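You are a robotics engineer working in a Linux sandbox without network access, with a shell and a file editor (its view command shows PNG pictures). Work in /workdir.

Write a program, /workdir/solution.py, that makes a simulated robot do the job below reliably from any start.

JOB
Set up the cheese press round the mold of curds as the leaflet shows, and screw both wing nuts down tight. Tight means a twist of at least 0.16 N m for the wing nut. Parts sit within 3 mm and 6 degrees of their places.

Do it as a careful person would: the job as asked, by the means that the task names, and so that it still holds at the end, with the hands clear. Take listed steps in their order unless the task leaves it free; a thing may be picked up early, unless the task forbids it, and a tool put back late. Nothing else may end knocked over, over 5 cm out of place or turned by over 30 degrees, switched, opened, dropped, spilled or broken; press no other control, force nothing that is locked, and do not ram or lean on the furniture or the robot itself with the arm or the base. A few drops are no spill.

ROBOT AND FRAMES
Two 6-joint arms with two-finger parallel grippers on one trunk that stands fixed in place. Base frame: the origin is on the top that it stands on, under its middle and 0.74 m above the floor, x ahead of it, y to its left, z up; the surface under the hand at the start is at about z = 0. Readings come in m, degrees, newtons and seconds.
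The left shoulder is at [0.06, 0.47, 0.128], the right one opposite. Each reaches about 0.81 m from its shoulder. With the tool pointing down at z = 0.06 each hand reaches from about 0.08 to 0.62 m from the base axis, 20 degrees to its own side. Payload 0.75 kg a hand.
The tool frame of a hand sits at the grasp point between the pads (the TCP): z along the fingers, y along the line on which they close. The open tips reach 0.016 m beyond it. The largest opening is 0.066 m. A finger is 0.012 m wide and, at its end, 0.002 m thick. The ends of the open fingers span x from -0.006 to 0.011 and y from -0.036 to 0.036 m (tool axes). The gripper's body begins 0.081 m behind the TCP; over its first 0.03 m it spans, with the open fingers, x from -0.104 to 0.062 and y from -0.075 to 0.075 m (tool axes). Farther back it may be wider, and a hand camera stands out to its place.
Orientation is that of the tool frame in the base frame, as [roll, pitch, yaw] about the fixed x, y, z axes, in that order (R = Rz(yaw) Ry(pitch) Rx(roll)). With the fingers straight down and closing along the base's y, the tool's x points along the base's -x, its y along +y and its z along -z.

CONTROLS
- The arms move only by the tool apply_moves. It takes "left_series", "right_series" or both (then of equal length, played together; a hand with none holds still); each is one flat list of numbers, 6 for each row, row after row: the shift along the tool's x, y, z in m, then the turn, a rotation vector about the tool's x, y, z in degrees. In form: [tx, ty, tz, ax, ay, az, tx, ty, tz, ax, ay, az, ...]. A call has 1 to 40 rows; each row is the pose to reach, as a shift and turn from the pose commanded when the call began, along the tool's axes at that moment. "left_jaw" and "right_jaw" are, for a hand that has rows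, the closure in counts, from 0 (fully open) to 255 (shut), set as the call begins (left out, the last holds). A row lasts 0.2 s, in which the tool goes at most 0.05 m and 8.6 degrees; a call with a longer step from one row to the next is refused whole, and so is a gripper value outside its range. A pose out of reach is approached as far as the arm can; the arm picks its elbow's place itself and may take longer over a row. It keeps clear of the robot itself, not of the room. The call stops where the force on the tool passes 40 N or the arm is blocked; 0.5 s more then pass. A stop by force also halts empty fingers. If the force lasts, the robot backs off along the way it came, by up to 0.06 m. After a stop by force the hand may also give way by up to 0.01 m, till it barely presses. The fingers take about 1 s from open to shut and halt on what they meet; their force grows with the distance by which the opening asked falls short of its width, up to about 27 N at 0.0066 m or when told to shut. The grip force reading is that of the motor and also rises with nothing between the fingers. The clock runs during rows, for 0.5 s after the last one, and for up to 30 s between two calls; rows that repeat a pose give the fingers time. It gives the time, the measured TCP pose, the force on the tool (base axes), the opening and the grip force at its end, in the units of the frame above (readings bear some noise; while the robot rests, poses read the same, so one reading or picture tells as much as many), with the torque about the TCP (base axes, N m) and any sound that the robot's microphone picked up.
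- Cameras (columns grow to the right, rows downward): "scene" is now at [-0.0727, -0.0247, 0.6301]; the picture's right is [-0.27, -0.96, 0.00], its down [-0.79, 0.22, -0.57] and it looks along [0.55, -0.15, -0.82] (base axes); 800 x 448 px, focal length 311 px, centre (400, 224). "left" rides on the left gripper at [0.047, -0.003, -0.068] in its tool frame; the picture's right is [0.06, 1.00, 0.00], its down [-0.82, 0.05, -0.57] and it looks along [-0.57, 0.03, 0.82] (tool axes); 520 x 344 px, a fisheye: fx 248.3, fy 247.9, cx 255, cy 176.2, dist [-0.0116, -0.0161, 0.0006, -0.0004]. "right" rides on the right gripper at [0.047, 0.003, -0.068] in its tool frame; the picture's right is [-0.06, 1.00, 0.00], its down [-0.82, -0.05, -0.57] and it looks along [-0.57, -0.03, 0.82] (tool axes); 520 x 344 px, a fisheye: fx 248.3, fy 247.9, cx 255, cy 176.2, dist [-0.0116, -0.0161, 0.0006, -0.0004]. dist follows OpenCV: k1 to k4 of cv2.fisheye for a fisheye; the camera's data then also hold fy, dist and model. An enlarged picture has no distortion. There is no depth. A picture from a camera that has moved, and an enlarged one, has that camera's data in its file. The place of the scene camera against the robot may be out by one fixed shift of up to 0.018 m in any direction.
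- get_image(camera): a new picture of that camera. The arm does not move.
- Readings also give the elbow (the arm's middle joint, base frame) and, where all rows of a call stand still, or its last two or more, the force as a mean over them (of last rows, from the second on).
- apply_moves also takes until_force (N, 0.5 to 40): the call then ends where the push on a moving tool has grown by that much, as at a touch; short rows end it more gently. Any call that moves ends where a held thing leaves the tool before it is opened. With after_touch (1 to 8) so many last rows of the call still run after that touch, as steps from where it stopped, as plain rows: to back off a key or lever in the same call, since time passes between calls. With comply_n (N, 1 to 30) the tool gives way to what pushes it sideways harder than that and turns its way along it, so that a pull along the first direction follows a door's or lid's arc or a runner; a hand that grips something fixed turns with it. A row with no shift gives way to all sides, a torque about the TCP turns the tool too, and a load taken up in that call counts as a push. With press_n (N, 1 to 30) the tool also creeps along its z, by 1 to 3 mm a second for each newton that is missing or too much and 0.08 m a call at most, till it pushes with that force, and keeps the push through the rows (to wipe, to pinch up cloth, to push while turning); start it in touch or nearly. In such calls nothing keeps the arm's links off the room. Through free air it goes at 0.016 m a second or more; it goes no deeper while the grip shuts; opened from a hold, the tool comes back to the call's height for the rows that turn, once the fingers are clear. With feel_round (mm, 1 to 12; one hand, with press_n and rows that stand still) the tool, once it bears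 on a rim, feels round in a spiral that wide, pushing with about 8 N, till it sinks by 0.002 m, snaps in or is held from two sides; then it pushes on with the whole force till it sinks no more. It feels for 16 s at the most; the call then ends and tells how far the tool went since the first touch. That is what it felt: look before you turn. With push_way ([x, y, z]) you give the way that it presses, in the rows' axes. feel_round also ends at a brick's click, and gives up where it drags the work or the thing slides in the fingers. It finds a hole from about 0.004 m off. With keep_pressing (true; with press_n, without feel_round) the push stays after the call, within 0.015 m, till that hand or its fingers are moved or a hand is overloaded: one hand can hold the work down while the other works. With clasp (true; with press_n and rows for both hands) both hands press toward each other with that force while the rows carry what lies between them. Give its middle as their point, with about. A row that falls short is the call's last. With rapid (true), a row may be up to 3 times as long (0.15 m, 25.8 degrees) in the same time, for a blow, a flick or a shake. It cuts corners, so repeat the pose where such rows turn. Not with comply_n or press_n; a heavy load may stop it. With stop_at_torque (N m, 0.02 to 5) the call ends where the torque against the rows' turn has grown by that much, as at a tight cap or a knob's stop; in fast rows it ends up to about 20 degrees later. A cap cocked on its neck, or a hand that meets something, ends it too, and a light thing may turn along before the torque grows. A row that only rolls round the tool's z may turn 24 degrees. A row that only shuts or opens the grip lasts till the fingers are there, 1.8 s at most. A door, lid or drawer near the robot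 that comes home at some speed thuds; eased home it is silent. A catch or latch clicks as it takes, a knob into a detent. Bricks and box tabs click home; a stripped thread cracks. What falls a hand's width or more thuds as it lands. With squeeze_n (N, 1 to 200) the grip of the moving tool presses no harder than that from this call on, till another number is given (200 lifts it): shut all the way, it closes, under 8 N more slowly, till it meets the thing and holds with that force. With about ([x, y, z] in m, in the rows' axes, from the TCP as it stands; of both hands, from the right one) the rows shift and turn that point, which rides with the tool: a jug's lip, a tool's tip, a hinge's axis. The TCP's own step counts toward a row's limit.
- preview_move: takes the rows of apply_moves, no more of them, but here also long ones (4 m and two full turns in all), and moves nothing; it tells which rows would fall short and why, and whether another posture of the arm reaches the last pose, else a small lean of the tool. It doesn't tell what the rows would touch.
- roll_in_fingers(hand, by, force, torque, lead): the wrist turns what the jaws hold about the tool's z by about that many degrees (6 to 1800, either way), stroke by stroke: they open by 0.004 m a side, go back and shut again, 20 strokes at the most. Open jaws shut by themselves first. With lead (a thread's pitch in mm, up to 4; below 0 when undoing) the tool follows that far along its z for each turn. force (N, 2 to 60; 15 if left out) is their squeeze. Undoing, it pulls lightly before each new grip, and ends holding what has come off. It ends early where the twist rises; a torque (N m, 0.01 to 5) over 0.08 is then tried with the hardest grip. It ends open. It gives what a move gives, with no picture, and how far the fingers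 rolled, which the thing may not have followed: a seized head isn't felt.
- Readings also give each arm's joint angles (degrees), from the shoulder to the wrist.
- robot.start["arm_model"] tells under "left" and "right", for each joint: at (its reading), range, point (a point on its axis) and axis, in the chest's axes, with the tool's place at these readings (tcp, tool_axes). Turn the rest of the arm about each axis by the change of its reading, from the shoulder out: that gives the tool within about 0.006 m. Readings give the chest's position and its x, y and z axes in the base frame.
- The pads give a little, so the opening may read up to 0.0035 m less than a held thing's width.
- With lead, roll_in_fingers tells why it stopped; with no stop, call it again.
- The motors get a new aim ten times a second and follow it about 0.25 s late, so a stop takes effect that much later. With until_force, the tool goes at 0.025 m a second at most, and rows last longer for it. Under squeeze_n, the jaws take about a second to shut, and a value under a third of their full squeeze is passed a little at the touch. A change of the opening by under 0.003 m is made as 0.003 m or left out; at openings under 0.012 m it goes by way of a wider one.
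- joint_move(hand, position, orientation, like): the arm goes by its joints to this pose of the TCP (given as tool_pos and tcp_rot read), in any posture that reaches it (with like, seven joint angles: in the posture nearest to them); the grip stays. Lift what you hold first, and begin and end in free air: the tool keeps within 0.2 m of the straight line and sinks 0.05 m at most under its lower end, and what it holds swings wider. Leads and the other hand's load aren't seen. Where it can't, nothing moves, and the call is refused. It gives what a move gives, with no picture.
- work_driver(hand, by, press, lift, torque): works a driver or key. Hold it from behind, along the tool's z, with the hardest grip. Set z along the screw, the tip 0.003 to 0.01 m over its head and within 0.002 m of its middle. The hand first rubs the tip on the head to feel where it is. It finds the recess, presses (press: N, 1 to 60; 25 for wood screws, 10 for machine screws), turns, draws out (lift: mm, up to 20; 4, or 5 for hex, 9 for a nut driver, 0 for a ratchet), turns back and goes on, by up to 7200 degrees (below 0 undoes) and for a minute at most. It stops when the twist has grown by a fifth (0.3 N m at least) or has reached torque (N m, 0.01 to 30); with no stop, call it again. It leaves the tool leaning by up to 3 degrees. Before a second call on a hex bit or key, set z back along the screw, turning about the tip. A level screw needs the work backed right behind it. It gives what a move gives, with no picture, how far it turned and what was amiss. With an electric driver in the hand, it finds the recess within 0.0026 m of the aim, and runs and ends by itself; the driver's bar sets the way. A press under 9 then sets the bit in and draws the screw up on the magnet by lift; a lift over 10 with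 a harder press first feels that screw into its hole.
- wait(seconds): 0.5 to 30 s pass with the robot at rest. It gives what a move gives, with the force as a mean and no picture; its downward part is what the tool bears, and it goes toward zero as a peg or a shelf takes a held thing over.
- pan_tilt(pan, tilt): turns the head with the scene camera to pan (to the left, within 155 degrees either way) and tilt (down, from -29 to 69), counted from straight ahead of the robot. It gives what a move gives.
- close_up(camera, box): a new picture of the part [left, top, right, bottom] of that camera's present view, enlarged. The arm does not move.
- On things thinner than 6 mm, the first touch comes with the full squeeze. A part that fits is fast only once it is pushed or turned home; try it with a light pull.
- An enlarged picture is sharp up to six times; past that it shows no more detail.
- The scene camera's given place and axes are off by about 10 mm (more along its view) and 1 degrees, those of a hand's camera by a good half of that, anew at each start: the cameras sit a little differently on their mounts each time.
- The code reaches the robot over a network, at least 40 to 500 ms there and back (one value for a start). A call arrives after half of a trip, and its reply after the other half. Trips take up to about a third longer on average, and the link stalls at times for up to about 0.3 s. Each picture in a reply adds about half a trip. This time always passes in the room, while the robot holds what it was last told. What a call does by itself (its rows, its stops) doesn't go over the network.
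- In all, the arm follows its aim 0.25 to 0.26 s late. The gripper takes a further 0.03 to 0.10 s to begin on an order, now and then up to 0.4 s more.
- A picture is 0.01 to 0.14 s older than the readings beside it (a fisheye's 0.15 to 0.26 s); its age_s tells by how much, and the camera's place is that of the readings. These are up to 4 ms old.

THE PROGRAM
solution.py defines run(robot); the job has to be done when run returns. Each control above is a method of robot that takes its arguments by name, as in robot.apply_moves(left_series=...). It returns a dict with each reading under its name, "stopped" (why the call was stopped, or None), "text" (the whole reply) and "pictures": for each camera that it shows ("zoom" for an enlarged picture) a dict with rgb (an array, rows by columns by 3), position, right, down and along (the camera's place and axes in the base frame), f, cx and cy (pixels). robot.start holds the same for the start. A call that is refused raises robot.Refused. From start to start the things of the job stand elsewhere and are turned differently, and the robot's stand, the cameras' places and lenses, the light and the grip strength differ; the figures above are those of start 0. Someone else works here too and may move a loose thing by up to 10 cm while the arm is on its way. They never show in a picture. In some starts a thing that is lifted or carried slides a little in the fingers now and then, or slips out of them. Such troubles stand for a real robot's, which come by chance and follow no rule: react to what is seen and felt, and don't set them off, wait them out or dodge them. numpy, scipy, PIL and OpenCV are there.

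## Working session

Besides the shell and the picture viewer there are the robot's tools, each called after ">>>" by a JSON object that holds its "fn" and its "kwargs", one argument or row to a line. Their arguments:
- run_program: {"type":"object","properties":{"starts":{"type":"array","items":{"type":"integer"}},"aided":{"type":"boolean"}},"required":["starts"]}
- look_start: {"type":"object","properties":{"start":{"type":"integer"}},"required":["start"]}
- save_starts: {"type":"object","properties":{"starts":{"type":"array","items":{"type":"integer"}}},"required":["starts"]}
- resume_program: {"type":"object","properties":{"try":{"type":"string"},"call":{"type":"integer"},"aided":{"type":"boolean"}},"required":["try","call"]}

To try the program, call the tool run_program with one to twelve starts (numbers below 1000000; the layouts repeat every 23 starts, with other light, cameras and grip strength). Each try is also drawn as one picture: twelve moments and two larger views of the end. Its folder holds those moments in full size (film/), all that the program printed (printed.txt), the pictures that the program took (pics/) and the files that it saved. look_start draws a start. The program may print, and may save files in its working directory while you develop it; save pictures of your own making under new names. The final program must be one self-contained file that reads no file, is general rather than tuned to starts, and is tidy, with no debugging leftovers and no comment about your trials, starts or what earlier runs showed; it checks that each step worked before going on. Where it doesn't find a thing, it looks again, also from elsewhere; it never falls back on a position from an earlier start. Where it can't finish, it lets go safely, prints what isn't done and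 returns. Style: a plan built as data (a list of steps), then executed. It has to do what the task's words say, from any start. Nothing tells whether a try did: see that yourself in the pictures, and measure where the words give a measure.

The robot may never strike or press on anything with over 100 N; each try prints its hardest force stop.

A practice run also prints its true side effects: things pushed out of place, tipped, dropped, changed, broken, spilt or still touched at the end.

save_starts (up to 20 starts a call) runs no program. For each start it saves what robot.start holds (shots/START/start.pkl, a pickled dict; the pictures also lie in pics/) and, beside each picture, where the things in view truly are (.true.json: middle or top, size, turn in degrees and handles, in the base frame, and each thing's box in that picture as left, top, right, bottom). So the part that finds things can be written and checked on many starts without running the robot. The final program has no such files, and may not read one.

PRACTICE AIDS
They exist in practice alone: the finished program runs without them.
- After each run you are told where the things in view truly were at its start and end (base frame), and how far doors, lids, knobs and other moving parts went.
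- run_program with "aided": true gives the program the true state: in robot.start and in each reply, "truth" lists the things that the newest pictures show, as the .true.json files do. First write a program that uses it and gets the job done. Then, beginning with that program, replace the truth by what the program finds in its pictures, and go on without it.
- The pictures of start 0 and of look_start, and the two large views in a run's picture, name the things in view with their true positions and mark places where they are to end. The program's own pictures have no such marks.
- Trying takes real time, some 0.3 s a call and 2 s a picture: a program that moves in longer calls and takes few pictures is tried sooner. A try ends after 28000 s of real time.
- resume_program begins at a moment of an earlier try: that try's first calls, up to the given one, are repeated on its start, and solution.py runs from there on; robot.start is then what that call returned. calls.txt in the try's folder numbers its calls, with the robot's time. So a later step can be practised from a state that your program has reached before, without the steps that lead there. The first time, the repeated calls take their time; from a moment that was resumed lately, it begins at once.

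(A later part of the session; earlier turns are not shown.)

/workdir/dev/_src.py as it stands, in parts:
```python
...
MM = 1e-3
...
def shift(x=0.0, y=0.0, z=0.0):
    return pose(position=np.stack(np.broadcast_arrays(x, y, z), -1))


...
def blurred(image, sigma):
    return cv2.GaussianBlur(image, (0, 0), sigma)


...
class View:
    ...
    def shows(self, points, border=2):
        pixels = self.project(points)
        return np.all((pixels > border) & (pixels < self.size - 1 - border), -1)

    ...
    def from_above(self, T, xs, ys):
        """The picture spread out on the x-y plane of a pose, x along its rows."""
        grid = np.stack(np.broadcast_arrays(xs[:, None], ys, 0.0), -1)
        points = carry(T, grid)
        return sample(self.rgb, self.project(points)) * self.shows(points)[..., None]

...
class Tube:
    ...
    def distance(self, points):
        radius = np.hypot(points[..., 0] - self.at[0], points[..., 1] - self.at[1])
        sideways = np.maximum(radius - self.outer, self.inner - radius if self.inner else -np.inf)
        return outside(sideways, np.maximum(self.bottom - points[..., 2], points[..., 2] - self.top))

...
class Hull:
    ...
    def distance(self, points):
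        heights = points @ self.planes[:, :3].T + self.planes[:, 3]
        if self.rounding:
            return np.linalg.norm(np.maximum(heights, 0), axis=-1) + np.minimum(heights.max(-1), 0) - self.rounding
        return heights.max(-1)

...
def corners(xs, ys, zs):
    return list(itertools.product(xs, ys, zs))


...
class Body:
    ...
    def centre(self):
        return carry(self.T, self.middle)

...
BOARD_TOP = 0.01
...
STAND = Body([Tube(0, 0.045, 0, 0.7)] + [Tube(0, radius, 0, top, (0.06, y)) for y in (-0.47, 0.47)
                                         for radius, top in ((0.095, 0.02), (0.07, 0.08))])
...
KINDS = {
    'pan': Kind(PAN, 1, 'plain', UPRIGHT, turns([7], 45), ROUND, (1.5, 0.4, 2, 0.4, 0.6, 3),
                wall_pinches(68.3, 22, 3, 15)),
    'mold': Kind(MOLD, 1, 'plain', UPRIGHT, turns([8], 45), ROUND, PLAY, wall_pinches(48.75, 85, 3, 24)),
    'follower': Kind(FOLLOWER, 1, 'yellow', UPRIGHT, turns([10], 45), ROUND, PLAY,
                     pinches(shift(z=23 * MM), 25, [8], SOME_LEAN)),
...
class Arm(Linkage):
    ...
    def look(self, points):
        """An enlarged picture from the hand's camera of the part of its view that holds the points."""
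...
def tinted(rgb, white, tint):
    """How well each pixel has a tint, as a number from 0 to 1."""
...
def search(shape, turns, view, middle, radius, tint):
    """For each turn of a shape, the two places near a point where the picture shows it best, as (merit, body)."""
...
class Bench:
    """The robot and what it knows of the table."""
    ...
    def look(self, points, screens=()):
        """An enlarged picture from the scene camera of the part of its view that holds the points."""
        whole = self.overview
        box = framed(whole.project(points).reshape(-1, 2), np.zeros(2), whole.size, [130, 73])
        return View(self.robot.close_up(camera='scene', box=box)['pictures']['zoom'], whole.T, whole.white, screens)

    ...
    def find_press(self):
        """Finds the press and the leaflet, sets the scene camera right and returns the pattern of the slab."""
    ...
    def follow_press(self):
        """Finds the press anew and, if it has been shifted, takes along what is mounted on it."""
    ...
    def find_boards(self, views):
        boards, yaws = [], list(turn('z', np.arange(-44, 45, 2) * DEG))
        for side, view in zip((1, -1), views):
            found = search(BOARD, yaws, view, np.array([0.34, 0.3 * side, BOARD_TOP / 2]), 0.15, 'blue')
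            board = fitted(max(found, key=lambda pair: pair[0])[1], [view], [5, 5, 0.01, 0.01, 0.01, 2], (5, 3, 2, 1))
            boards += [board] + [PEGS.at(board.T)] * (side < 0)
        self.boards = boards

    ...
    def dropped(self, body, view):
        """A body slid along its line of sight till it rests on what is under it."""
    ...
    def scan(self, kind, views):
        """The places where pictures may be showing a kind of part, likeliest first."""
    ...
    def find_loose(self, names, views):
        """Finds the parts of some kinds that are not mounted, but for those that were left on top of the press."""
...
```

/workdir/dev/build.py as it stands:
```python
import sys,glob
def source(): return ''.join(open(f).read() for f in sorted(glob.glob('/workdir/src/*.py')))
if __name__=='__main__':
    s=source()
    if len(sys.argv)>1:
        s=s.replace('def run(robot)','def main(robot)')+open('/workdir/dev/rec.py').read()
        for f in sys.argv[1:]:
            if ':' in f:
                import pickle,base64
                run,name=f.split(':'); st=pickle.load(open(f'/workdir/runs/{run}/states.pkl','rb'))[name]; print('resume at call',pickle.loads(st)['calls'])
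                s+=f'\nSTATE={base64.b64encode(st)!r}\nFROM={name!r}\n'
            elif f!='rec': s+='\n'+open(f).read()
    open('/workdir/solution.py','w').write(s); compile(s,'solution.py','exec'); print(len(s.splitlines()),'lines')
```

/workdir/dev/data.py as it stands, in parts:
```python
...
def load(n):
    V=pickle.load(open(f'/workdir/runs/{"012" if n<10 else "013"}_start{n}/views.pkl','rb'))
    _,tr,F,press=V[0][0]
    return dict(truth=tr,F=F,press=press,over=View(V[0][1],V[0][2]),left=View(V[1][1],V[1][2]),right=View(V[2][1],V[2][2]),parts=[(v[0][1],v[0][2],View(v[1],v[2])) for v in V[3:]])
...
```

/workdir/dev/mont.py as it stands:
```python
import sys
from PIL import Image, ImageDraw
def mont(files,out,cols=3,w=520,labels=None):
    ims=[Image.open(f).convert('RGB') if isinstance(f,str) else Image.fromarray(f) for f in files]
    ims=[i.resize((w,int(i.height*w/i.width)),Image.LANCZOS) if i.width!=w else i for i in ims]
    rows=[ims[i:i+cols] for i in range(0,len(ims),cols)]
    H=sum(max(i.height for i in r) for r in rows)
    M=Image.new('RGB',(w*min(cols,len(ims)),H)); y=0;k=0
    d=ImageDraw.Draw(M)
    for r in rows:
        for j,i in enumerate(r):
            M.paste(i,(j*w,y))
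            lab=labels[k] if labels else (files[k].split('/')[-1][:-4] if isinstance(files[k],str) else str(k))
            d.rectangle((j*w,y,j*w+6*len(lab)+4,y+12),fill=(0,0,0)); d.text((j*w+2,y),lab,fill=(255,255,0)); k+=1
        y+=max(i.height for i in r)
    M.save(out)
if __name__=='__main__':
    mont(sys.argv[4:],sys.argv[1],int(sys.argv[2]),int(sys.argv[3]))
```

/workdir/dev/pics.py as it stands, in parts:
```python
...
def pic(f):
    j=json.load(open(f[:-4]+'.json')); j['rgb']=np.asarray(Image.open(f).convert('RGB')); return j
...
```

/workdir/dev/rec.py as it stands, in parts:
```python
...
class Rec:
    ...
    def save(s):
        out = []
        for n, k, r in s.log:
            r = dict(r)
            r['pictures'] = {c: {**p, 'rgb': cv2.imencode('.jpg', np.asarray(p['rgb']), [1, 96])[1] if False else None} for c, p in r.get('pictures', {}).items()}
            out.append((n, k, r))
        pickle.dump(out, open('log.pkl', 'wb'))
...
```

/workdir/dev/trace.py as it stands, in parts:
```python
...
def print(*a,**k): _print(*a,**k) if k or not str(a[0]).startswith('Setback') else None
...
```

```bash
cd /workdir; cat src/f_search.py; cat dev/pics.py; ls runs/048_start690021; cat runs/048_start690021/printed.txt | head -40
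```

```text
# ---------------------------------------------------------------- searching pictures for shapes

def above(value, width):
    return 0.5 + 0.5 * np.tanh(value / width)


def tinted(rgb, white, tint):
    """How well each pixel has a tint, as a number from 0 to 1."""
    r, g, b = np.moveaxis(np.log((rgb + 8) / (white + 8)), -1, 0)
    red, yellow = r - g, g - b
    return {
        'blue': lambda: above(-0.1 - red, 0.04),
        'yellow': lambda: above(yellow - 0.65, 0.15),
        'brown': lambda: above(red - 0.6 * yellow - 0.13, 0.05) * above(0.8 - yellow, 0.1),
        'wood': lambda: above(yellow - 1.25 * red - 0.1, 0.06) * above(0.7 - yellow, 0.1) * above(red - 0.02, 0.04),
        'black': lambda: above(-1.0 - g, 0.25) * above(0.3 - yellow, 0.1),
        'plain': lambda: above(0.13 - red, 0.04) * above(red + 0.12, 0.04),
    }[tint]().astype(np.float32)


def edge_field(rgb):
    """Two pictures that hold the strength and twice the direction of the edges."""
    scaled = np.log(rgb + 25)
    down, right = np.gradient(blurred(scaled, 0.6), axis=(0, 1))
    field = np.stack([(down ** 2 - right ** 2).sum(-1), 2 * (down * right).sum(-1)], -1)
    return blurred(field / (np.linalg.norm(field, axis=-1, keepdims=True) + 0.06 ** 2), 0.7)


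def stencil(body, view, cell, half):
    """What edge_field and a tint would show of a body on the level of its centre, half cells round it."""
    def flat(points):
        return (view.on_level(view.project(points), body.centre[2]) - body.centre)[:, :2] / cell + half

    points, tangents = body.outline(view.eye, 1.5 * cell)
    along = unit(flat(points + 0.1 * MM * tangents) - flat(points))
    edges = np.zeros((2 * half + 1, 2 * half + 1, 2))
    np.add.at(edges, tuple(np.clip(np.round(flat(points)), 0, 2 * half).astype(int).T),
              np.stack([along[:, 1] ** 2 - along[:, 0] ** 2, -2 * along[:, 0] * along[:, 1]], -1))
    inside = np.zeros(edges.shape[:2], np.uint8)
    for rim in body.rims:
        cv2.fillConvexPoly(inside, cv2.convexHull(np.round(flat(carry(body.T, rim))[:, ::-1]).astype(np.int32)), 1)
    around = cv2.dilate(inside, np.ones((7, 7))) - inside
    return np.dstack([edges / len(points), 0.5 * (inside / inside.sum() - around / around.sum())]).astype(np.float32)


def search(shape, turns, view, middle, radius, tint):
    """For each turn of a shape, the two places near a point where the picture shows it best, as (merit, body)."""
    size = np.linalg.norm(shape.half)
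    cell = np.clip(size / 24, 0.9 * MM, 2.6 * MM)
    half = int(1.3 * size / cell) + 4
    steps = np.arange(-2 * (half + int(radius / cell)), 2 * (half + int(radius / cell)) + 1) * cell / 2
    rgb = blurred(view.from_above(shift(*middle), steps, steps), 0.8)[::2, ::2]
    features = np.dstack([edge_field(rgb), tinted(rgb, view.white, tint)]).astype(np.float32)
    found = []
    for T in turns:
        body = shape.at(shift(*middle) @ T @ shift(*-shape.middle))
        match = cv2.matchTemplate(features, stencil(body, view, cell, half), cv2.TM_CCORR)
        for _ in range(2):
            row, column = np.unravel_index(match.argmax(), match.shape)
            offset = (np.array([row, column]) - len(match) // 2) * cell
            found.append((match[row, column], body.at(shift(*offset) @ body.T)))
            cv2.circle(match, (int(column), int(row)), int(size / cell), 0, -1)
    return found


def crossing(eyes, points):
    """The point that is nearest to the lines from the eyes through the points."""
    rays = unit(np.array(points) - eyes)
    aside = np.eye(3) - rays[:, :, None] * rays[:, None]
    return np.linalg.solve(aside.sum(0), np.einsum('nij,nj->i', aside, eyes))


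def recognised(kind, views, guess, others):
    """The part as pictures from several sides show it near a guess, and how well they bear it out."""
    def judged(body):
        body = fitted(body, views, spread, (3, 2, 1.5, 1, 1), others)
        skin = body.skin(5 * MM)
        sunk = -min(other.distance(skin).min() for other in (TABLE, *others)
                    if other.solids in (TABLE.solids, BOARD.solids, PRESS.solids))
        afloat = min(other.distance(skin).min() for other in (TABLE, *others))
        screened = np.mean([hidden(body.skin(0.01), view.eye, others, 0.0) for view in views])
        doubt = max(max(sunk - 2.5 * MM, afloat - 5 * MM) / 0.01, 2 * screened - 0.6, 0)
        return edge_support(body, views, others) - doubt, body

    spread, radius = [4, 4, 4, 12, 12, 12], np.clip(0.85 * np.linalg.norm(guess.half), 0.02, 0.033)
    finds = zip(*(search(kind.shape, kind.usual + kind.odd, view, guess.centre, radius, kind.tint)[::2]
                  for view in views))
    starts = [guess]
    for find in sorted(finds, key=lambda find: -sum(merit for merit, _ in find))[:24]:
        centres = [body.centre for _, body in find]
        body = find[0][1]
        starts.append(body.at(shift(*crossing([view.eye for view in views], centres) - body.centre) @ body.T))
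    if kind.shape is BAR:
        starts += [fitted(start, views, spread, (8, 5), others) for start in starts[:5]]
    body = lengthwise(max(map(judged, starts), key=lambda pair: pair[0])[1], views, others)
    return judged(best_fit(body, views, np.full(6, 3.5), others, shift(*body.centre))[1])
from data import *
def pic(f):
    j=json.load(open(f[:-4]+'.json')); j['rgb']=np.asarray(Image.open(f).convert('RGB')); return j
def first_two(run):
    fs=sorted(glob.glob(f'/workdir/runs/{run}/pics/*.png'),key=lambda f:int(f.split('/')[-1].split('_')[0]))
    fs=[f for f in fs if not f.split('/')[-1].startswith('000')]
    return pic(fs[0]),pic(fs[1]),fs
def draw(view,rgb,body,col=(0,255,0),k=2):
    im=cv2.resize(np.asarray(rgb,np.uint8),None,fx=k,fy=k,interpolation=cv2.INTER_CUBIC)
    for b,col in body:
        P,_=b.outline(view.eye,5/view.scale(b.centre))
        for u in (view.project(P)+.5)*k-.5: cv2.circle(im,tuple(np.round(u*16).astype(int).tolist()),18,col,-1,cv2.LINE_AA,4)
    return im
calls.txt
film
film.png
pics
printed.txt
solution.py
Setback with left collar: the collar is not found
Setback with left collar: the collar is not found
Setback with left collar: the collar is not found
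Setback with left collar: the collar is not found
Setback with left collar: the collar is not found
Setback with left collar: the part has been moved
Setback with left collar: the collar is not found
Setback with left collar: the part has been moved
Setback with left collar: the collar is not found
Setback with left collar: the collar is not found
Setback with left collar: the collar is not found
Setback with left collar: the collar is not found
Not done: left collar, right wing nut, left wing nut, running the left wing nut down, tightening the right wing nut, tightening the left wing nut
```

```bash
cd /workdir; cat src/c_things.py src/c_zkinds.py; cat src/b_view.py
```

```text
# ---------------------------------------------------------------- the press, the room and the gripper

SLAB = np.array([0.16, 0.25, 0.033])
ROD_SIDE, ROD_TOP = 0.1, 0.191
PRESS = Body([block(SLAB[0], SLAB[1], 0.003, SLAB[2], 0.003)]
             + [Tube(0, radius, bottom, top, (0, y)) for y in (-ROD_SIDE, ROD_SIDE)
                for radius, bottom, top in ((0.0039, SLAB[2], ROD_TOP - 2 * MM), (0.003, ROD_TOP - 2 * MM, ROD_TOP))])
LEAFLET = Body([Hull(corners((0, 0.193), (-0.21, 0.21), [0]) + corners([0.153], (-0.21, 0.21), [0.265]))])
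BOARD_TOP = 0.01
BOARD = Body([block(0.33, 0.28, 0, BOARD_TOP, 0.002)])
PEGS = Body([Tube(0, 0.004, BOARD_TOP, 0.018, (-0.115, y)) for y in (0.03, 0.09)])
TABLE = Body([block(3, 3, -0.1, 0)])
STAND = Body([Tube(0, 0.045, 0, 0.7)] + [Tube(0, radius, 0, top, (0.06, y)) for y in (-0.47, 0.47)
                                         for radius, top in ((0.095, 0.02), (0.07, 0.08))])
FOOT_ZONE = Body([block(0.22, 0.195, -0.25, -0.02, 0.063)])

OPENING, TIP = 0.066, 0.016
FINGER = np.array(corners((-0.006, 0.007), (0, 0.002), [TIP]) + corners((-0.021, 0.023), [0.025], [-0.033])
                  + corners((-0.028, 0.03), (0.002, 0.026), (-0.048, -0.062)))
PALM = np.array([[x, y, -0.1, 0.022] for x in (-0.012, 0.016) for y in np.linspace(-0.056, 0.056, 5)]
                + [[0.05, 0, -0.078, 0.02], [-0.088, 0, -0.113, 0.029], [-0.055, 0, -0.125, 0.03],
                   [0, 0, -0.145, 0.045], [0, 0, -0.2, 0.05]])
HAND = Body([Hull(corners((-0.11, 0.07), (-0.075, 0.075), (-0.2, -0.06)))])


def floors(bodies):
    """The table, and the boards among some bodies."""
    return [TABLE, *(body for body in bodies if body.solids is BOARD.solids)]


def fingers(gap):
    """The two fingers in the tool's frame."""
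    return Body([Hull((FINGER + [0, gap / 2, 0]) * [1, side, 1]) for side in (-1, 1)])


# ---------------------------------------------------------------- the parts, each with its origin under its middle

def millimetres(*sizes):
    return np.array(sizes) * MM


WING = millimetres((7.5, 2.4), (20, 8.4), (21, 10.5), (20.7, 19.5), (19.2, 22.2), (16, 22.8), (13.4, 21.2), (7.8, 12.2))
PAN = Body([Tube(*millimetres(*ring))
            for ring in ((66.8, 69.8, 0, 21.7), (0, 68, 0, 3.5), (50.8, 53, 3, 6.3), (53, 54.5, 3, 10))])
MOLD = Body([Tube(*millimetres(47.5, 50, 1, 85)), Tube(*millimetres(0, 47.5, 0, 50))])
FOLLOWER = Body([Tube(*millimetres(0, 46, 1.5, 10)), Tube(*millimetres(0, 12.5, 10, 31.5))])
PUSHER = Body([Tube(*millimetres(13.5, 20.85, 0.6, 23)), Tube(*millimetres(0, 20.85, 23, 49.2))])
BAR = Body([block(*millimetres(239.6, 35.55, 0.3, 19.7))],
           [Tube(*millimetres(0, 5, 20, 20), (x, 0)) for x in (-ROD_SIDE, ROD_SIDE)])
COLLAR = Body([Tube(*millimetres(4.6, 10.95, 0.8, 13.2))])
NUT = Body([Tube(*millimetres(4.8, 8.9, 0.6, 12.4))]
           + [Hull([(side * x, y, z) for x, z in WING for y in millimetres(-1.8, 1.8)]) for side in (-1, 1)])


def turns(tilts, yaw_step, spins=(0,), yaw_range=360):
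    """Turns of a part: spun about its axis, tilted, then turned about the upright; in degrees."""
    return [turn('z', yaw * DEG) @ turn('x', tilted * DEG) @ turn('z', spin * DEG)
            for tilted in tilts for yaw in range(0, yaw_range, yaw_step) for spin in spins]


def pinches(place, width, depths, leans, slacks=(14,)):
    """Grips about a pose on a part, closing along its y and leaning about it; in mm and degrees.

    The depth is how far the finger tips reach beyond that pose, the slack how much wider they open.
    """
    return [Grip(place @ turn('y', np.pi + lean * DEG) @ shift(z=depth * MM - TIP), width * MM,
                 (width + slack) * MM, (depths[0] - depth) / 10 + (slacks[0] - slack) / 10)
            for depth in depths for lean in leans for slack in slacks]


def wall_pinches(radius, top, width, depth):
    return [grip for side in (-1, 1)
            for grip in pinches(shift(*millimetres(0, side * radius, top - depth + 7)), width, [7], range(-20, 21, 5))]


def end_pinches(length, depths, leans, slacks):
    """Grips on the two end faces of a round part."""
    return [grip for side in (-1, 1) for grip in pinches(
        shift(z=length / 2 * MM) @ turn('x', side * np.pi / 2), length, depths, leans, slacks)]


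def scoops():
    """Grips on the wings of a nut that lie flat on something: the finger tips go right down to it."""
    grips = []
    for side, lean in itertools.product((-90, 90), np.arange(-37.5, 38, 7.5)):
        depth = (1.1 - 6.5 * abs(np.sin(lean * DEG))) / np.cos(lean * DEG)
        grips += pinches(WING_TIPS, 42, [depth], [side + lean], (14, 8))
    return [grip._replace(sink=2 * MM) for grip in grips]


def makeshifts(body):
    """Grips from all sides across the middle of a small part as it lies. It may turn as the fingers close."""
    skin, grips = body.skin(2 * MM) - body.centre, []
    for T, lean in itertools.product(turns([0], 15), range(-50, 51, 10)):
        x, y, z = (skin @ T[:3, :3]).T / MM
        depth = min((-z.min() - 2 - 6.5 * abs(np.sin(lean * DEG))) / np.cos(lean * DEG), 8)
        width = np.ptp(y[np.abs(x) < 8])
        slack = 2 * np.abs(y).max() + 7 - width
        grips += pinches(inverse(body.T) @ shift(*body.centre) @ T, width, [depth, depth - 3], [lean], [slack])
    return [grip for grip in grips if grip.opening < OPENING]


def dearer(grips, cost):
    return [grip._replace(cost=grip.cost + cost) for grip in grips]


# A kind of part has: its shape and number, its tint, the turns in which it usually or seldom lies, the
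# turns that leave it alike, how far it may shift in the fingers, grips to mount it and to turn it over,
# and the tilts from which it settles upright when it is let go.
Kind = collections.namedtuple('Kind', 'shape count tint usual odd symmetries play grips turning settling',
                              defaults=([], [0]))
# A grip has: the tool's pose on the part, the part's width there, the fingers' opening beforehand, its cost,
# how far the finger tips may press on what is under the part, and how far above its rest the part is let go.
Grip = collections.namedtuple('Grip', 'T width opening cost sink hover', defaults=(0.0, 0.0))
UPRIGHT, ROUND, TWO_WAYS = [np.eye(4)], turns([0], 10), turns([0], 180)
SOME_LEAN, ANY_LEAN = np.arange(-30, 31, 7.5), np.arange(-180, 180, 7.5)
ALONG_X = turn('z', np.pi / 2)
WING_TIPS = shift(z=15 * MM) @ ALONG_X
ONE_WING = [grip._replace(hover=3.5 * MM) for side in (-1, 1) for grip in pinches(
    shift(side * 16.3 * MM, 0, 14.8 * MM) @ turn('y', side * 58 * DEG) @ ALONG_X, 15.8, [7, 5, 3],
    [face + lean for face in (-90, 90) for lean in range(-40, 41, 10)], (9, 5))]
BAR_EDGES = [grip for side in (-1, 1) for grip in pinches(
    shift(0, side * 0.01, 0.01) @ turn('x', -side * np.pi / 2), 20, [4, 0], range(-20, 21, 10), (14, 8))]
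PLAY = (3, 0.7, 3, 3, 8, 3)
KINDS = {
    'pan': Kind(PAN, 1, 'plain', UPRIGHT, turns([7], 45), ROUND, (1.5, 0.4, 2, 0.4, 0.6, 3),
                wall_pinches(68.3, 22, 3, 15)),
    'mold': Kind(MOLD, 1, 'plain', UPRIGHT, turns([8], 45), ROUND, PLAY, wall_pinches(48.75, 85, 3, 24)),
    'follower': Kind(FOLLOWER, 1, 'yellow', UPRIGHT, turns([10], 45), ROUND, PLAY,
                     pinches(shift(z=23 * MM), 25, [8], SOME_LEAN)),
    'pusher': Kind(PUSHER, 1, 'wood', UPRIGHT + turns([90], 10), [turn('x', np.pi), *turns([20], 45)], ROUND, PLAY,
                   pinches(shift(z=32 * MM), 42, [12], SOME_LEAN, (16, 10)),
                   pinches(shift(z=28 * MM) @ ALONG_X, 42, [10, 6], ANY_LEAN, (16, 10))
                   + dearer(end_pinches(50, [0, -8], [0], (12, 7)), 3), [0, 10]),
    'bar': Kind(BAR, 1, 'brown', turns([0], 4, yaw_range=180),
                turns([5, 14], 4, [90]) + turns([90], 4, yaw_range=180), TWO_WAYS, PLAY,
                pinches(shift(z=10 * MM), 36, [6, 4], range(-25, 26, 5), (16, 10))),
    'collar': Kind(COLLAR, 2, 'black', UPRIGHT + turns([45], 30) + turns([90], 30, yaw_range=180), turns([25, 65], 30),
                   ROUND + [shift(z=14 * MM) @ T for T in turns([180], 10)], PLAY,
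                   pinches(shift(z=7 * MM), 22, [5, 3, 1], SOME_LEAN, (14, 8)),
                   pinches(shift(z=7 * MM) @ ALONG_X, 22, [5, 3, 1], ANY_LEAN, (14, 8))
                   + dearer(end_pinches(14, [4, 0, -3], [0], (10, 6)), 3), [0, 15, 30]),
    'nut': Kind(NUT, 2, 'yellow', turns([0], 20, yaw_range=180) + turns([90, 135], 20),
                turns([25, 65, 115, 160], 20) + turns([90], 20, (-20, 20)), TWO_WAYS, (3, 1, 3, 9, 9, 9),
                pinches(shift(z=10 * MM), 18, [6, 4], [0], (14, 8)),
                pinches(WING_TIPS, 42, [7, 5, 3], ANY_LEAN, (14, 8))
                + end_pinches(13, [6, 3, 0, -2, -4], range(-40, 41, 10), (10, 6)) + dearer(ONE_WING, 1)
                + dearer(pinches(shift(z=9 * MM), 18, [4, 1], range(-60, 61, 10), (12, 6)), 2) + dearer(scoops(), 4),
                [0, 15, -15, 30, -30]),
}


def name_of(body):
    return next(name for name, kind in KINDS.items() if kind.shape.solids is body.solids)


def kind_of(body):
    return KINDS[name_of(body)]


def upright(body):
    """The body in that of its like poses which has its top most nearly up."""
    return body.at(max((body.T @ T for T in kind_of(body).symmetries), key=lambda T: round(T[2, 2], 6)))


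def squared(body, level):
    """The body stood exactly upright on a level."""
    return body.at(shift(*body.T[:2, 3], level) @ turn('z', heading(body.T)))


# ---------------------------------------------------------------- pictures

def sample(image, pixels):
    """The image's interpolated values at an array of (column, row) places."""
    flat = pixels.reshape(-1, 2).astype(np.float32)
    padded = np.concatenate([flat, np.zeros((1024 - len(flat) % 1024, 2), np.float32)])
    values = cv2.remap(image, padded.reshape(-1, 1024, 2), None, cv2.INTER_LINEAR,
                       borderMode=cv2.BORDER_REPLICATE)
    return values.reshape((-1,) + image.shape[2:])[:len(flat)].reshape(pixels.shape[:-1] + image.shape[2:])


def blurred(image, sigma):
    return cv2.GaussianBlur(image, (0, 0), sigma)


def peak(before, at, after):
    """Where the parabola through three neighbouring values has its top."""
    return np.clip(0.5 * (before - after) / np.minimum(before - 2 * at + after, -1e-9), -1, 1)


def camera_pose(picture):
    axes = np.array([picture['right'], picture['down'], picture['along']], float).T
    return pose(Rotation.from_matrix(axes).as_matrix(), picture['position'])


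def framed(pixels, low, high, least):
    """A box round the pixels, of some least size, within the corners low and high."""
    pixels = np.clip(pixels, low, high)
    half = np.maximum(np.ptp(pixels, axis=0), least) / 2
    middle = np.clip((pixels.min(0) + pixels.max(0)) / 2, low + half, high - half)
    return np.round([*(middle - half), *(middle + half)]).astype(int).tolist()


class View:
    """An undistorted picture with its camera's pose, the colour of white in it and the bodies that screen it."""

    def __init__(self, picture, T, white=None, screens=()):
        self.T, self.white, self.screens = T, white, screens
        self.f = float(picture['f'])
        self.centre = np.array([picture['cx'], picture['cy']], float) - 0.5
        self.rgb = blurred(np.asarray(picture['rgb'], np.float32), 0.7)
        self.size = np.array(self.rgb.shape[1::-1])

    @property
    def eye(self):
        return self.T[:3, 3]

    def project(self, points, T=None):
        T = self.T if T is None else T
        local = (points - T[:3, 3]) @ T[:3, :3]
        return local[..., :2] / np.maximum(local[..., 2:], 1e-3) * self.f + self.centre

    def rays(self, pixels, T=None):
        T = self.T if T is None else T
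        flat = (pixels - self.centre) / self.f
        return np.concatenate([flat, np.ones_like(flat[..., :1])], -1) @ T[:3, :3].T

    def on_level(self, pixels, z, T=None):
        """Where the pixels' rays meet the level z."""
        T = self.T if T is None else T
        rays = self.rays(pixels, T)
        return T[:3, 3] + rays * (z - T[2, 3]) / np.minimum(rays[..., 2:], -1e-3)

    def shows(self, points, border=2):
        pixels = self.project(points)
        return np.all((pixels > border) & (pixels < self.size - 1 - border), -1)

    def scale(self, point):
        """Pixels to the metre at a point."""
        return self.f / max((point - self.eye) @ self.T[:3, 2], 1e-3)

    def from_above(self, T, xs, ys):
        """The picture spread out on the x-y plane of a pose, x along its rows."""
        grid = np.stack(np.broadcast_arrays(xs[:, None], ys, 0.0), -1)
        points = carry(T, grid)
        return sample(self.rgb, self.project(points)) * self.shows(points)[..., None]

    def across(self, points, tangents):
        """The pixels of points on lines, and the lines' normals in the picture."""
        pixels = self.project(points)
        along = unit(self.project(points + 0.1 * MM * tangents) - pixels)
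        return pixels, np.stack([along[..., 1], -along[..., 0]], -1)

    def edges(self, points, tangents, reach):
        """The best edge within reach (pixels) of each point: its pixel, its normal and its contrast."""
        pixels, normals = self.across(points, tangents)
        steps = np.arange(-np.ceil(reach) - 1.5, np.ceil(reach) + 1.6, 0.5)
        sideways = normals[:, None, None, ::-1] * [1, -1] * np.arange(-2, 3)[:, None]
        strips = pixels[:, None, None] + normals[:, None, None] * steps[:, None, None] + sideways
        shades = sample(self.rgb, strips)
        slopes = (shades[:, 2:] - shades[:, :-2]) / (shades.mean((1, 2, 3), keepdims=True) + 30)
        steps = steps[1:-1]
        contrast = np.linalg.norm(slopes.mean(2), axis=-1) - 0.5 * np.linalg.norm(slopes.std(2), axis=-1)
        crest = np.zeros_like(contrast, bool)
        crest[:, 1:-1] = (contrast[:, 1:-1] >= contrast[:, :-2]) & (contrast[:, 1:-1] > contrast[:, 2:])
        merit = crest * np.sqrt(np.maximum(contrast, 0)) * np.exp(-0.7 * (steps / reach) ** 2)
        i, k = np.arange(len(points)), np.clip(merit.argmax(1), 1, len(steps) - 2)
        offsets = steps[k] + 0.5 * peak(contrast[i, k - 1], contrast[i, k], contrast[i, k + 1])
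        return pixels + normals * offsets[:, None], normals, contrast[i, k] * crest[i, k]
```

View /workdir/runs/048_start759020/film.png

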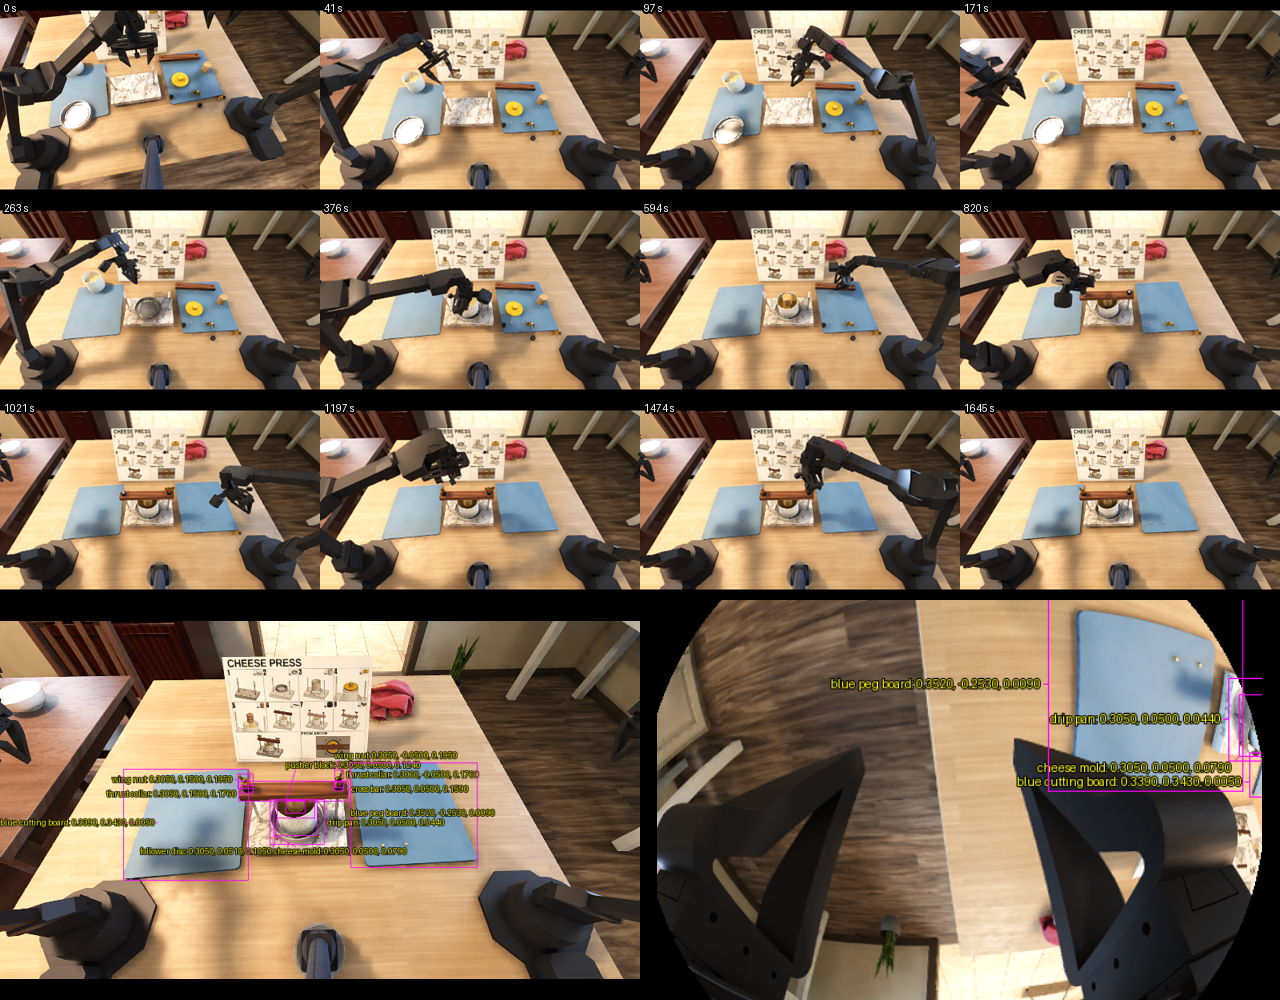

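```bash
cd /workdir; ls runs/048_start690021/pics/*.png | wc -l; grep -n "close_up" runs/048_start690021/calls.txt | grep scene | head -40; cat dev/t70.py; cat dev/data.py
```

```text
475
import glob,json,sys
from PIL import Image,ImageDraw
d='/workdir/runs/'+sys.argv[1]+'/'; a,b=map(float,sys.argv[2:4]); n=int(sys.argv[4]) if len(sys.argv)>4 else 5
pc=[c for c in (l.split() for l in open(d+'calls.txt')) if c[3] in('close_up','get_image')]
P=sorted(glob.glob(d+'pics/*.png'),key=lambda p:int(p.split('/')[-1].split('_')[0]))
S=[(c,p) for c,p in zip(pc[::-1],P[::-1]) if a<float(c[1])<b][::-1]; w=1300//n
W=Image.new('RGB',(w*n,w*((len(S)+n-1)//n)))
for i,(c,p) in enumerate(S):
    im=Image.open(p).convert('RGB'); im.thumbnail((w,w)); ImageDraw.Draw(im).text((3,3),f'{c[0]} {c[1]}s',fill=(0,255,0)); W.paste(im,(w*(i%n),w*(i//n)))
W.save('/workdir/dev/sheet.png'); print(len(S))
from lib import *
def load(n):
    V=pickle.load(open(f'/workdir/runs/{"012" if n<10 else "013"}_start{n}/views.pkl','rb'))
    _,tr,F,press=V[0][0]
    return dict(truth=tr,F=F,press=press,over=View(V[0][1],V[0][2]),left=View(V[1][1],V[1][2]),right=View(V[2][1],V[2][2]),parts=[(v[0][1],v[0][2],View(v[1],v[2])) for v in V[3:]])
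def u8(v): return np.clip(v.rgb,0,255).astype(np.uint8)
B={'pan':PAN,'mold':MOLD,'follower':FOLLOWER,'pusher':PUSHER,'bar':BAR,'collar':COLLAR,'nut':NUT}
def tkind(t): return [k for k in B if k in t['name']][0]
def true_body(t,F,sg=1):
    b=B[tkind(t)]
    R=turn('z',t['yaw']*DEG)@turn('x',sg*t['tilt']*DEG)
    return b.at(F@pose(position=t['centre'])@R@pose(position=-b.middle))
def unpk(p):
    k,T,half=p
    if k in KINDS: return KINDS[k].shape.at(T)
    if k!='fingers': return globals()[k].at(T)
    return fingers(max(2*(half[1]-.03),0)).at(T)
def unview(v):
    p,T,sc,*w=v; p=dict(p); p['rgb']=cv2.imdecode(p['jpg'],1); return View(p,T,w[0] if w else None,[unpk(s) for s in sc])
def records(run): return pickle.load(open(f'/workdir/runs/{run}/views.pkl','rb'))
def truth_near(r,name,centre):
    c=[t for t in r['truth'] or [] if name in t['name']]
    return min(c,key=lambda t:np.linalg.norm(carry(r['F'],t['centre'])-centre)) if c else None
```

```bash
cd /workdir; sed -n 1,12p runs/048_start690021/calls.txt | cut -c1-200; cd dev; cat > /tmp/l.py <<'E'
import glob,json
P=sorted(glob.glob('/workdir/runs/048_start690021/pics/*.png'),key=lambda p:int(p.split('/')[-1].split('_')[0]))
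pc=[c for c in (l.split() for l in open('/workdir/runs/048_start690021/calls.txt')) if c[3] in('close_up','get_image')]
for c,p in list(zip(pc[::-1],P[::-1]))[::-1]:
    j=json.load(open(p[:-4]+'.json'))
    if j['position'][2]>0.55 and j['position'][0]<0: print(c[0],c[1],p.split('/')[-1],round(j['f']),round(j['cx']),round(j['cy']))
E
python3 /tmp/l.py | head -80; cat lib.py
```

```text
1 6.0 s apply_moves
2 8.4 s apply_moves
3 9.7 s pan_tilt
4 9.8 s get_image
5 10.8 s close_up
6 20.9 s apply_moves
7 23.2 s apply_moves
8 23.3 s close_up
9 27.6 s apply_moves
10 27.6 s close_up
11 29.9 s apply_moves
12 29.9 s close_up
4 9.8 005_scene.png 280 400 224
5 10.8 006_zoom.png 988 273 240
57 127.2 073_zoom.png 570 312 242
58 128.3 074_zoom.png 573 731 184
59 128.4 075_zoom.png 570 66 189
244 493.1 280_zoom.png 1718 -435 466
249 502.4 285_zoom.png 1589 216 408
283 568.7 321_zoom.png 570 312 242
284 569.7 322_zoom.png 573 731 184
285 569.9 323_zoom.png 570 66 189
353 722.9 395_zoom.png 570 312 242
354 723.8 396_zoom.png 573 731 184
355 723.9 397_zoom.png 570 66 189
392 852.4 437_zoom.png 570 312 242
393 853.2 438_zoom.png 573 731 184
394 853.3 439_zoom.png 570 66 189
429 982.4 477_zoom.png 570 312 242
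430 983.5 478_zoom.png 573 731 184
431 983.6 479_zoom.png 570 66 189
437 1007.7 485_zoom.png 570 312 242
438 1008.8 486_zoom.png 573 731 184
439 1008.9 487_zoom.png 570 66 189
474 1136.8 524_zoom.png 570 312 242
475 1138.0 525_zoom.png 573 731 184
476 1138.1 526_zoom.png 570 66 189
506 1241.6 558_zoom.png 570 312 242
507 1242.7 559_zoom.png 573 731 184
508 1242.8 560_zoom.png 570 66 189
514 1270.7 566_zoom.png 570 312 242
515 1271.9 567_zoom.png 573 731 184
516 1272.0 568_zoom.png 570 66 189
552 1377.7 606_zoom.png 570 312 242
553 1378.5 607_zoom.png 573 731 184
554 1378.6 608_zoom.png 570 66 189
584 1482.4 639_zoom.png 570 312 242
585 1483.2 640_zoom.png 573 731 184
586 1483.3 641_zoom.png 570 66 189
592 1503.6 647_zoom.png 570 312 242
593 1504.4 648_zoom.png 573 731 184
594 1504.5 649_zoom.png 570 66 189
630 1623.2 687_zoom.png 570 312 242
631 1624.0 688_zoom.png 573 731 184
632 1624.1 689_zoom.png 570 66 189
662 1715.3 720_zoom.png 570 312 242
663 1716.2 721_zoom.png 573 731 184
664 1716.3 722_zoom.png 570 66 189
670 1739.2 728_zoom.png 570 312 242
671 1740.0 729_zoom.png 573 731 184
672 1740.2 730_zoom.png 570 66 189
706 1859.7 765_zoom.png 570 312 242
707 1860.5 766_zoom.png 573 731 184
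708 1860.7 767_zoom.png 570 66 189
738 1972.3 798_zoom.png 570 312 242
739 1973.1 799_zoom.png 573 731 184
740 1973.2 801_zoom.png 570 66 189
747 2007.7 808_zoom.png 570 312 242
748 2008.5 809_zoom.png 573 731 184
749 2008.7 810_zoom.png 570 66 189
769 2074.2 830_zoom.png 570 312 242
770 2075.0 831_zoom.png 573 731 184
771 2075.1 832_zoom.png 570 66 189
777 2097.0 839_zoom.png 570 312 242
778 2097.8 840_zoom.png 573 731 184
779 2097.9 841_zoom.png 570 66 189
813 2208.9 876_zoom.png 570 312 242
814 2209.7 877_zoom.png 573 731 184
815 2209.8 878_zoom.png 570 66 189
846 2319.4 910_zoom.png 570 312 242
847 2320.3 911_zoom.png 573 731 184
848 2320.4 912_zoom.png 570 66 189
859 2360.0 923_zoom.png 570 312 242
860 2360.8 924_zoom.png 573 731 184
861 2360.9 925_zoom.png 570 66 189
867 2386.7 931_zoom.png 570 312 242
868 2387.5 932_zoom.png 573 731 184
869 2387.7 933_zoom.png 570 66 189
902 2490.9 967_zoom.png 570 312 242
903 2491.8 968_zoom.png 573 731 184
904 2491.9 969_zoom.png 570 66 189
934 2591.8 1000_zoom.png 570 312 242
import sys,pickle,json,glob,time
sys.path.insert(0,'/workdir/dev')
import build
exec(compile(build.source(),'/workdir/dev/_src.py','exec'))
open('/workdir/dev/_src.py','w').write(build.source())
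from PIL import Image
from mont import mont
np.set_printoptions(precision=2,suppress=True,linewidth=170)
U6=np.array([MM]*3+[DEG]*3)
class Fake:
    """kinematic stand-in"""
    class Refused(Exception): pass
    def __init__(s,n):
        s.start=pickle.load(open(f'/workdir/shots/{n}/start.pkl','rb')); s.r=dict(s.start); s.calls=0
    def preview_move(s,**k): s.previews=getattr(s,'previews',0)+1; return dict(text='')
    def apply_moves(s,**k):
        s.calls+=1
        for h in('left','right'):
            if h+'_series' in k:
                r=np.array(k[h+'_series'][-6:]); R=Rotation.from_euler('xyz',s.r[h+'_tcp_rot'],degrees=True)
                s.r[h+'_tool_pos']=s.r[h+'_tool_pos']+R.apply(r[:3]); s.r[h+'_tcp_rot']=(R*Rotation.from_rotvec(r[3:],degrees=True)).as_euler('xyz',degrees=True)
        return dict(s.r)
def pic(f):
    p=json.load(open(f[:-4]+'.json')); p['rgb']=np.array(Image.open(f).convert('RGB')); return p
def draw(view,bodies,others=(),k=1,col=(0,255,0),sp=3):
    im=cv2.resize(np.clip(view.rgb,0,255).astype(np.uint8),None,fx=k,fy=k,interpolation=cv2.INTER_CUBIC)
    for b in bodies:
        P,_=b.outline(view.eye,sp/view.scale(b.centre),[o for o in others if o is not b])
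        for u in (view.project(P)+0.5)*k-0.5:
            if abs(u).max()<5000: cv2.circle(im,tuple(np.round(u*16).astype(int).tolist()),10,col,-1,cv2.LINE_AA,4)
    return im
```

```bash
cd /workdir; python3 - <<'E'
from PIL import Image
d='runs/048_start690021/pics/'
a=Image.open(d+'075_zoom.png').convert('RGB');b=Image.open(d+'323_zoom.png').convert('RGB')
print(a.size)
W=Image.new('RGB',(a.width*2,a.height));W.paste(a,(0,0));W.paste(b,(a.width,0));W.save('dev/v1.png')
E
```

```text
(800, 448)
```

View /workdir/dev/v1.png

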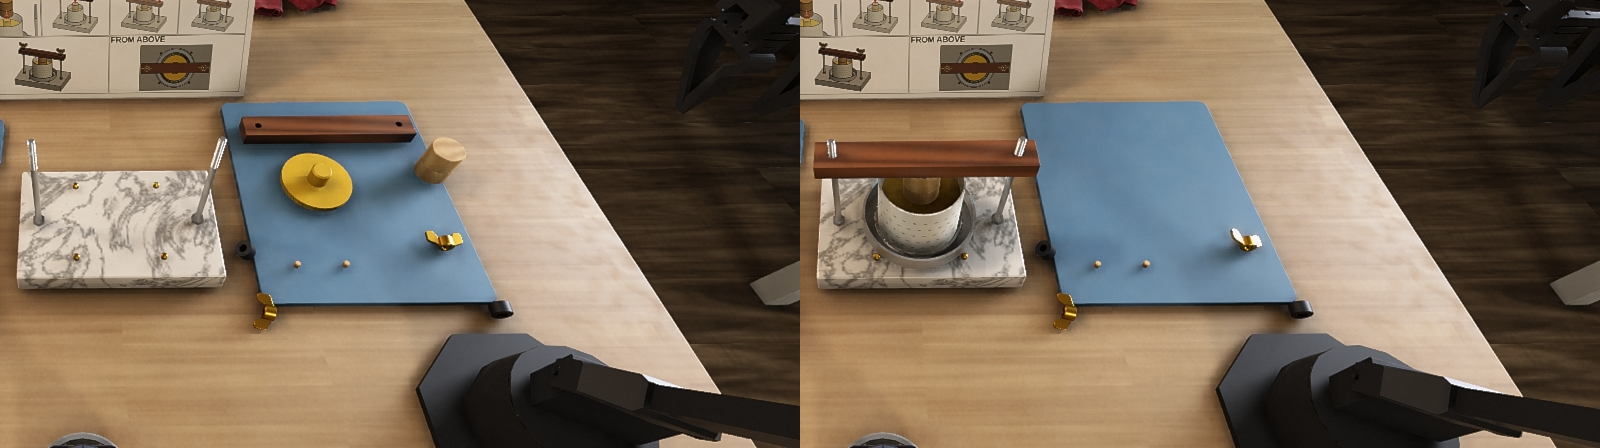

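```bash
cd /workdir/dev; cat > /tmp/r1.py <<'E'
from pics import *
d='/workdir/runs/048_start690021/pics/'
class R:
    Refused=Exception
    def __init__(s,seq):
        s.seq=list(seq); s.start=pickle.load(open('/workdir/shots/0/start.pkl','rb'))
    def pan_tilt(s,**k): pass
    def get_image(s,**k): return {'pictures':{'scene':pic(d+s.seq.pop(0))}}
    def close_up(s,**k): return {'pictures':{'zoom':pic(d+s.seq.pop(0))}}
r=R(['005_scene.png','006_zoom.png','073_zoom.png','074_zoom.png','075_zoom.png'])
b=Bench(r); b.park=lambda **k:None
b.find_press(); print(b.press[:3,3])
b.follow_press()
views=[b.look(np.array(corners((0.05, 0.72), (0, 0.65 * side), (0, 0.05)))) for side in (1, -1)]
b.find_boards(views); print([x.centre for x in b.boards])
b.find_loose(KINDS,views)
for n,v in b.loose.items(): print(n,[x.centre*1000 for x in v])
b.loose['collar']=[]
print('scan'); 
for x in b.scan(KINDS['collar'],views): print(x.centre*1000)
pickle.dump((b.press,views[1].T,views[1].white),open('/tmp/r1.pkl','wb'))
view=views[1]; kind=KINDS['collar']
steps=np.arange(-0.056, 0.057, 4 * MM)
for x,y in ((0.22,-0.495),(0.22,-0.385),(0.11,-0.495)):
    middle=np.array([x,y,BOARD_TOP/2+kind.shape.middle[2]])
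    tint=tinted(view.from_above(shift(*middle),steps,steps),view.white,kind.tint)
    print(x,y,blurred(tint,1).max(),view.shows(middle))
    m=search(kind.shape,kind.usual,view,middle,0.06,kind.tint)
    for me,bo in sorted(m,key=lambda p:-p[0])[:6]: print('  ',round(float(me),2),bo.centre*1000, b.dropped(bo,view).centre*1000, STAND.distance(b.dropped(bo,view).centre[None]))
E
PYTHONPATH=. python3 /tmp/r1.py
```

```text
Traceback (most recent call last):
  File "/tmp/r1.py", line 1, in <module>
    from pics import *
  File "/workdir/dev/pics.py", line 1, in <module>
    from data import *
  File "/workdir/dev/data.py", line 1, in <module>
    from lib import *
  File "/workdir/dev/lib.py", line 4, in <module>
    exec(compile(build.source(),'/workdir/dev/_src.py','exec'))
    ~~~~^^^^^^^^^^^^^^^^^^^^^^^^^^^^^^^^^^^^^^^^^^^^^^^^^^^^^^^
  File "/workdir/dev/_src.py", line 13, in <module>
    import cv2
ModuleNotFoundError: No module named 'cv2'
```

```bash
cd /workdir/dev; echo "$PYTHONPATH"; PYTHONPATH=.:$PYTHONPATH python3 /tmp/r1.py
```

```text
[ 0.31 -0.07  0.  ]
[array([0.35, 0.24, 0.  ]), array([ 0.38, -0.38,  0.  ]), array([ 0.26, -0.32,  0.01])]
pan [array([197.64, 227.33,  20.76])]
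mold [array([453.5 , 290.83,  52.44])]
follower [array([ 383.5 , -341.18,   25.03])]
pusher [array([ 402.14, -504.82,   34.28])]
bar [array([ 472.08, -376.17,   19.68])]
collar [array([ 197.71, -509.48,   12.13]), array([ 279.62, -227.5 ,   12.13])]
nut [array([ 196.38, -235.64,    8.9 ]), array([ 288.26, -475.88,   18.89])]
scan
[ 197.71 -509.48   12.13]
[ 279.62 -227.5    12.13]
[249.64 -86.06  43.95]
[175.41 -83.92  10.95]
[170.    79.45  10.95]
[197.95  81.25  10.95]
[ 435.85 -343.73   22.1 ]
[ 275.2  -456.96   22.15]
[397.17 252.39  22.14]
[215.23 153.64  20.95]
[367.67  49.63  43.99]
[ 133.1  -554.06   10.94]
[ 529.85 -255.56   22.12]
[538.56  46.2   12.14]
[ 402.01 -291.84   20.94]
[291.21 641.84  12.13]
[ 433.35 -216.4    10.95]
[395.9  604.55  12.14]
[265.66 641.97  12.12]
[158.43 561.34  12.14]
[539.32  22.73  12.16]
[289.13  66.32  10.96]
[180.26 561.39  12.14]
[635.72 577.5   12.14]
[705.84 604.06  12.11]
[476.08 239.13  20.95]
[412.93 585.99  10.94]
[410.7  239.29  22.14]
[ 330.26 -320.98   22.14]
[257.21  66.35  10.94]
[602.03 591.93  12.24]
[467.98 604.47  12.12]
[508.53 641.17  12.14]
[164.2  301.33  10.95]
[592.17 641.11  12.14]
[  63.73 -657.46   12.12]
[160.22 408.04  10.92]
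[242.43 590.46  10.95]
[492.13 246.59  20.98]
[585.08 585.61  12.14]
[186.58 356.45  10.92]
[  62.03 -616.81   10.95]
[277.95 628.13  10.93]
[180.04 314.34  12.12]
[ 114.22 -622.46   12.11]
[ 331.6  -164.19   43.94]
[429.3  586.39  10.94]
[ 351.75 -382.32   20.95]
[ 428.34 -539.39   12.14]
[659.61 665.33  12.15]
[142.45 584.53  12.11]
[609.82 665.67  12.15]
[141.68 535.52  12.14]
[565.3  665.22  12.16]
[ 199.37 -440.86   12.15]
[ 344.33 -292.8    22.09]
[107.16 596.66  12.18]
[ 198.49 -260.9    12.12]
[164.52 578.51  12.1 ]
[ 194.56 -491.29   12.13]
[389.08 268.48  22.13]
[627.41 666.73  11.  ]
[ 96.15 340.78  12.13]
0.22 -0.495 0.96385926 True
   0.75 [ 197.5 -509.4   12. ] [ 197.45 -509.3    12.13] [0.05]
   0.74 [ 197.5 -510.3   12. ] [ 197.95 -511.13   10.95] [0.05]
   0.67 [ 195.7 -503.1   12. ] [ 198.16 -507.61    6.2 ] [0.05]
   0.63 [ 196.6 -504.9   12. ] [ 197.05 -505.72   10.95] [0.05]
   0.61 [ 197.5 -510.3   12. ] [ 197.45 -510.2    12.13] [0.05]
   0.6 [ 198.4 -507.6   12. ] [ 198.35 -507.5    12.13] [0.05]
0.22 -0.385 0.61279845 True
   0.34 [ 198.4 -439.9   12. ] [ 198.35 -439.81   12.13] [0.05]
   0.33 [ 198.4 -408.4   12. ] [ 198.35 -408.32   12.13] [0.06]
   0.32 [ 161.5 -425.5   12. ] [ 161.89 -426.19   10.95] [0.02]
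   0.3 [ 172.3 -438.1   12. ] [ 172.71 -438.81   10.95] [0.02]
   0.27 [ 202.  -408.4   12. ] [ 201.94 -408.32   12.13] [0.06]
   0.27 [ 201.1 -444.4   12. ] [ 201.05 -444.31   12.13] [0.05]
0.11 -0.495 0.99876416 True
   0.62 [ 121.7 -525.6   12. ] [ 122.02 -526.45   10.95] [-0.01]
   0.61 [ 128.  -540.9   12. ] [ 128.33 -541.78   10.95] [0.]
   0.44 [ 125.3 -476.1   12. ] [ 125.26 -476.01   12.13] [-0.01]
   0.4 [ 129.8 -554.4   12. ] [ 129.76 -554.29   12.13] [0.01]
   0.39 [ 124.4 -474.3   12. ] [ 126.21 -478.55    6.2 ] [-0.01]
   0.38 [ 125.3 -479.7   12. ] [ 125.26 -479.61   12.13] [-0.01]
```

```bash
cd /workdir/dev; python3 t70.py 048_start690021 490 800 6; sed -n 276,300p ../runs/048_start690021/calls.txt
```

```text
37
276 536.8 s apply_moves
277 536.9 s close_up
278 556.8 s apply_moves
279 556.9 s close_up
280 560.2 s apply_moves
281 560.3 s close_up
282 568.7 s apply_moves
283 568.7 s close_up
284 569.7 s close_up
285 569.9 s close_up
286 582.9 s apply_moves
287 583.0 s close_up
288 586.9 s apply_moves
289 586.9 s close_up
290 610.2 s apply_moves
291 613.5 s apply_moves
292 613.6 s close_up
293 615.5 s apply_moves
294 616.5 s apply_moves
295 617.4 s apply_moves
296 618.4 s apply_moves
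297 618.5 s close_up
298 620.0 s apply_moves
299 622.2 s apply_moves
300 622.2 s close_up
```

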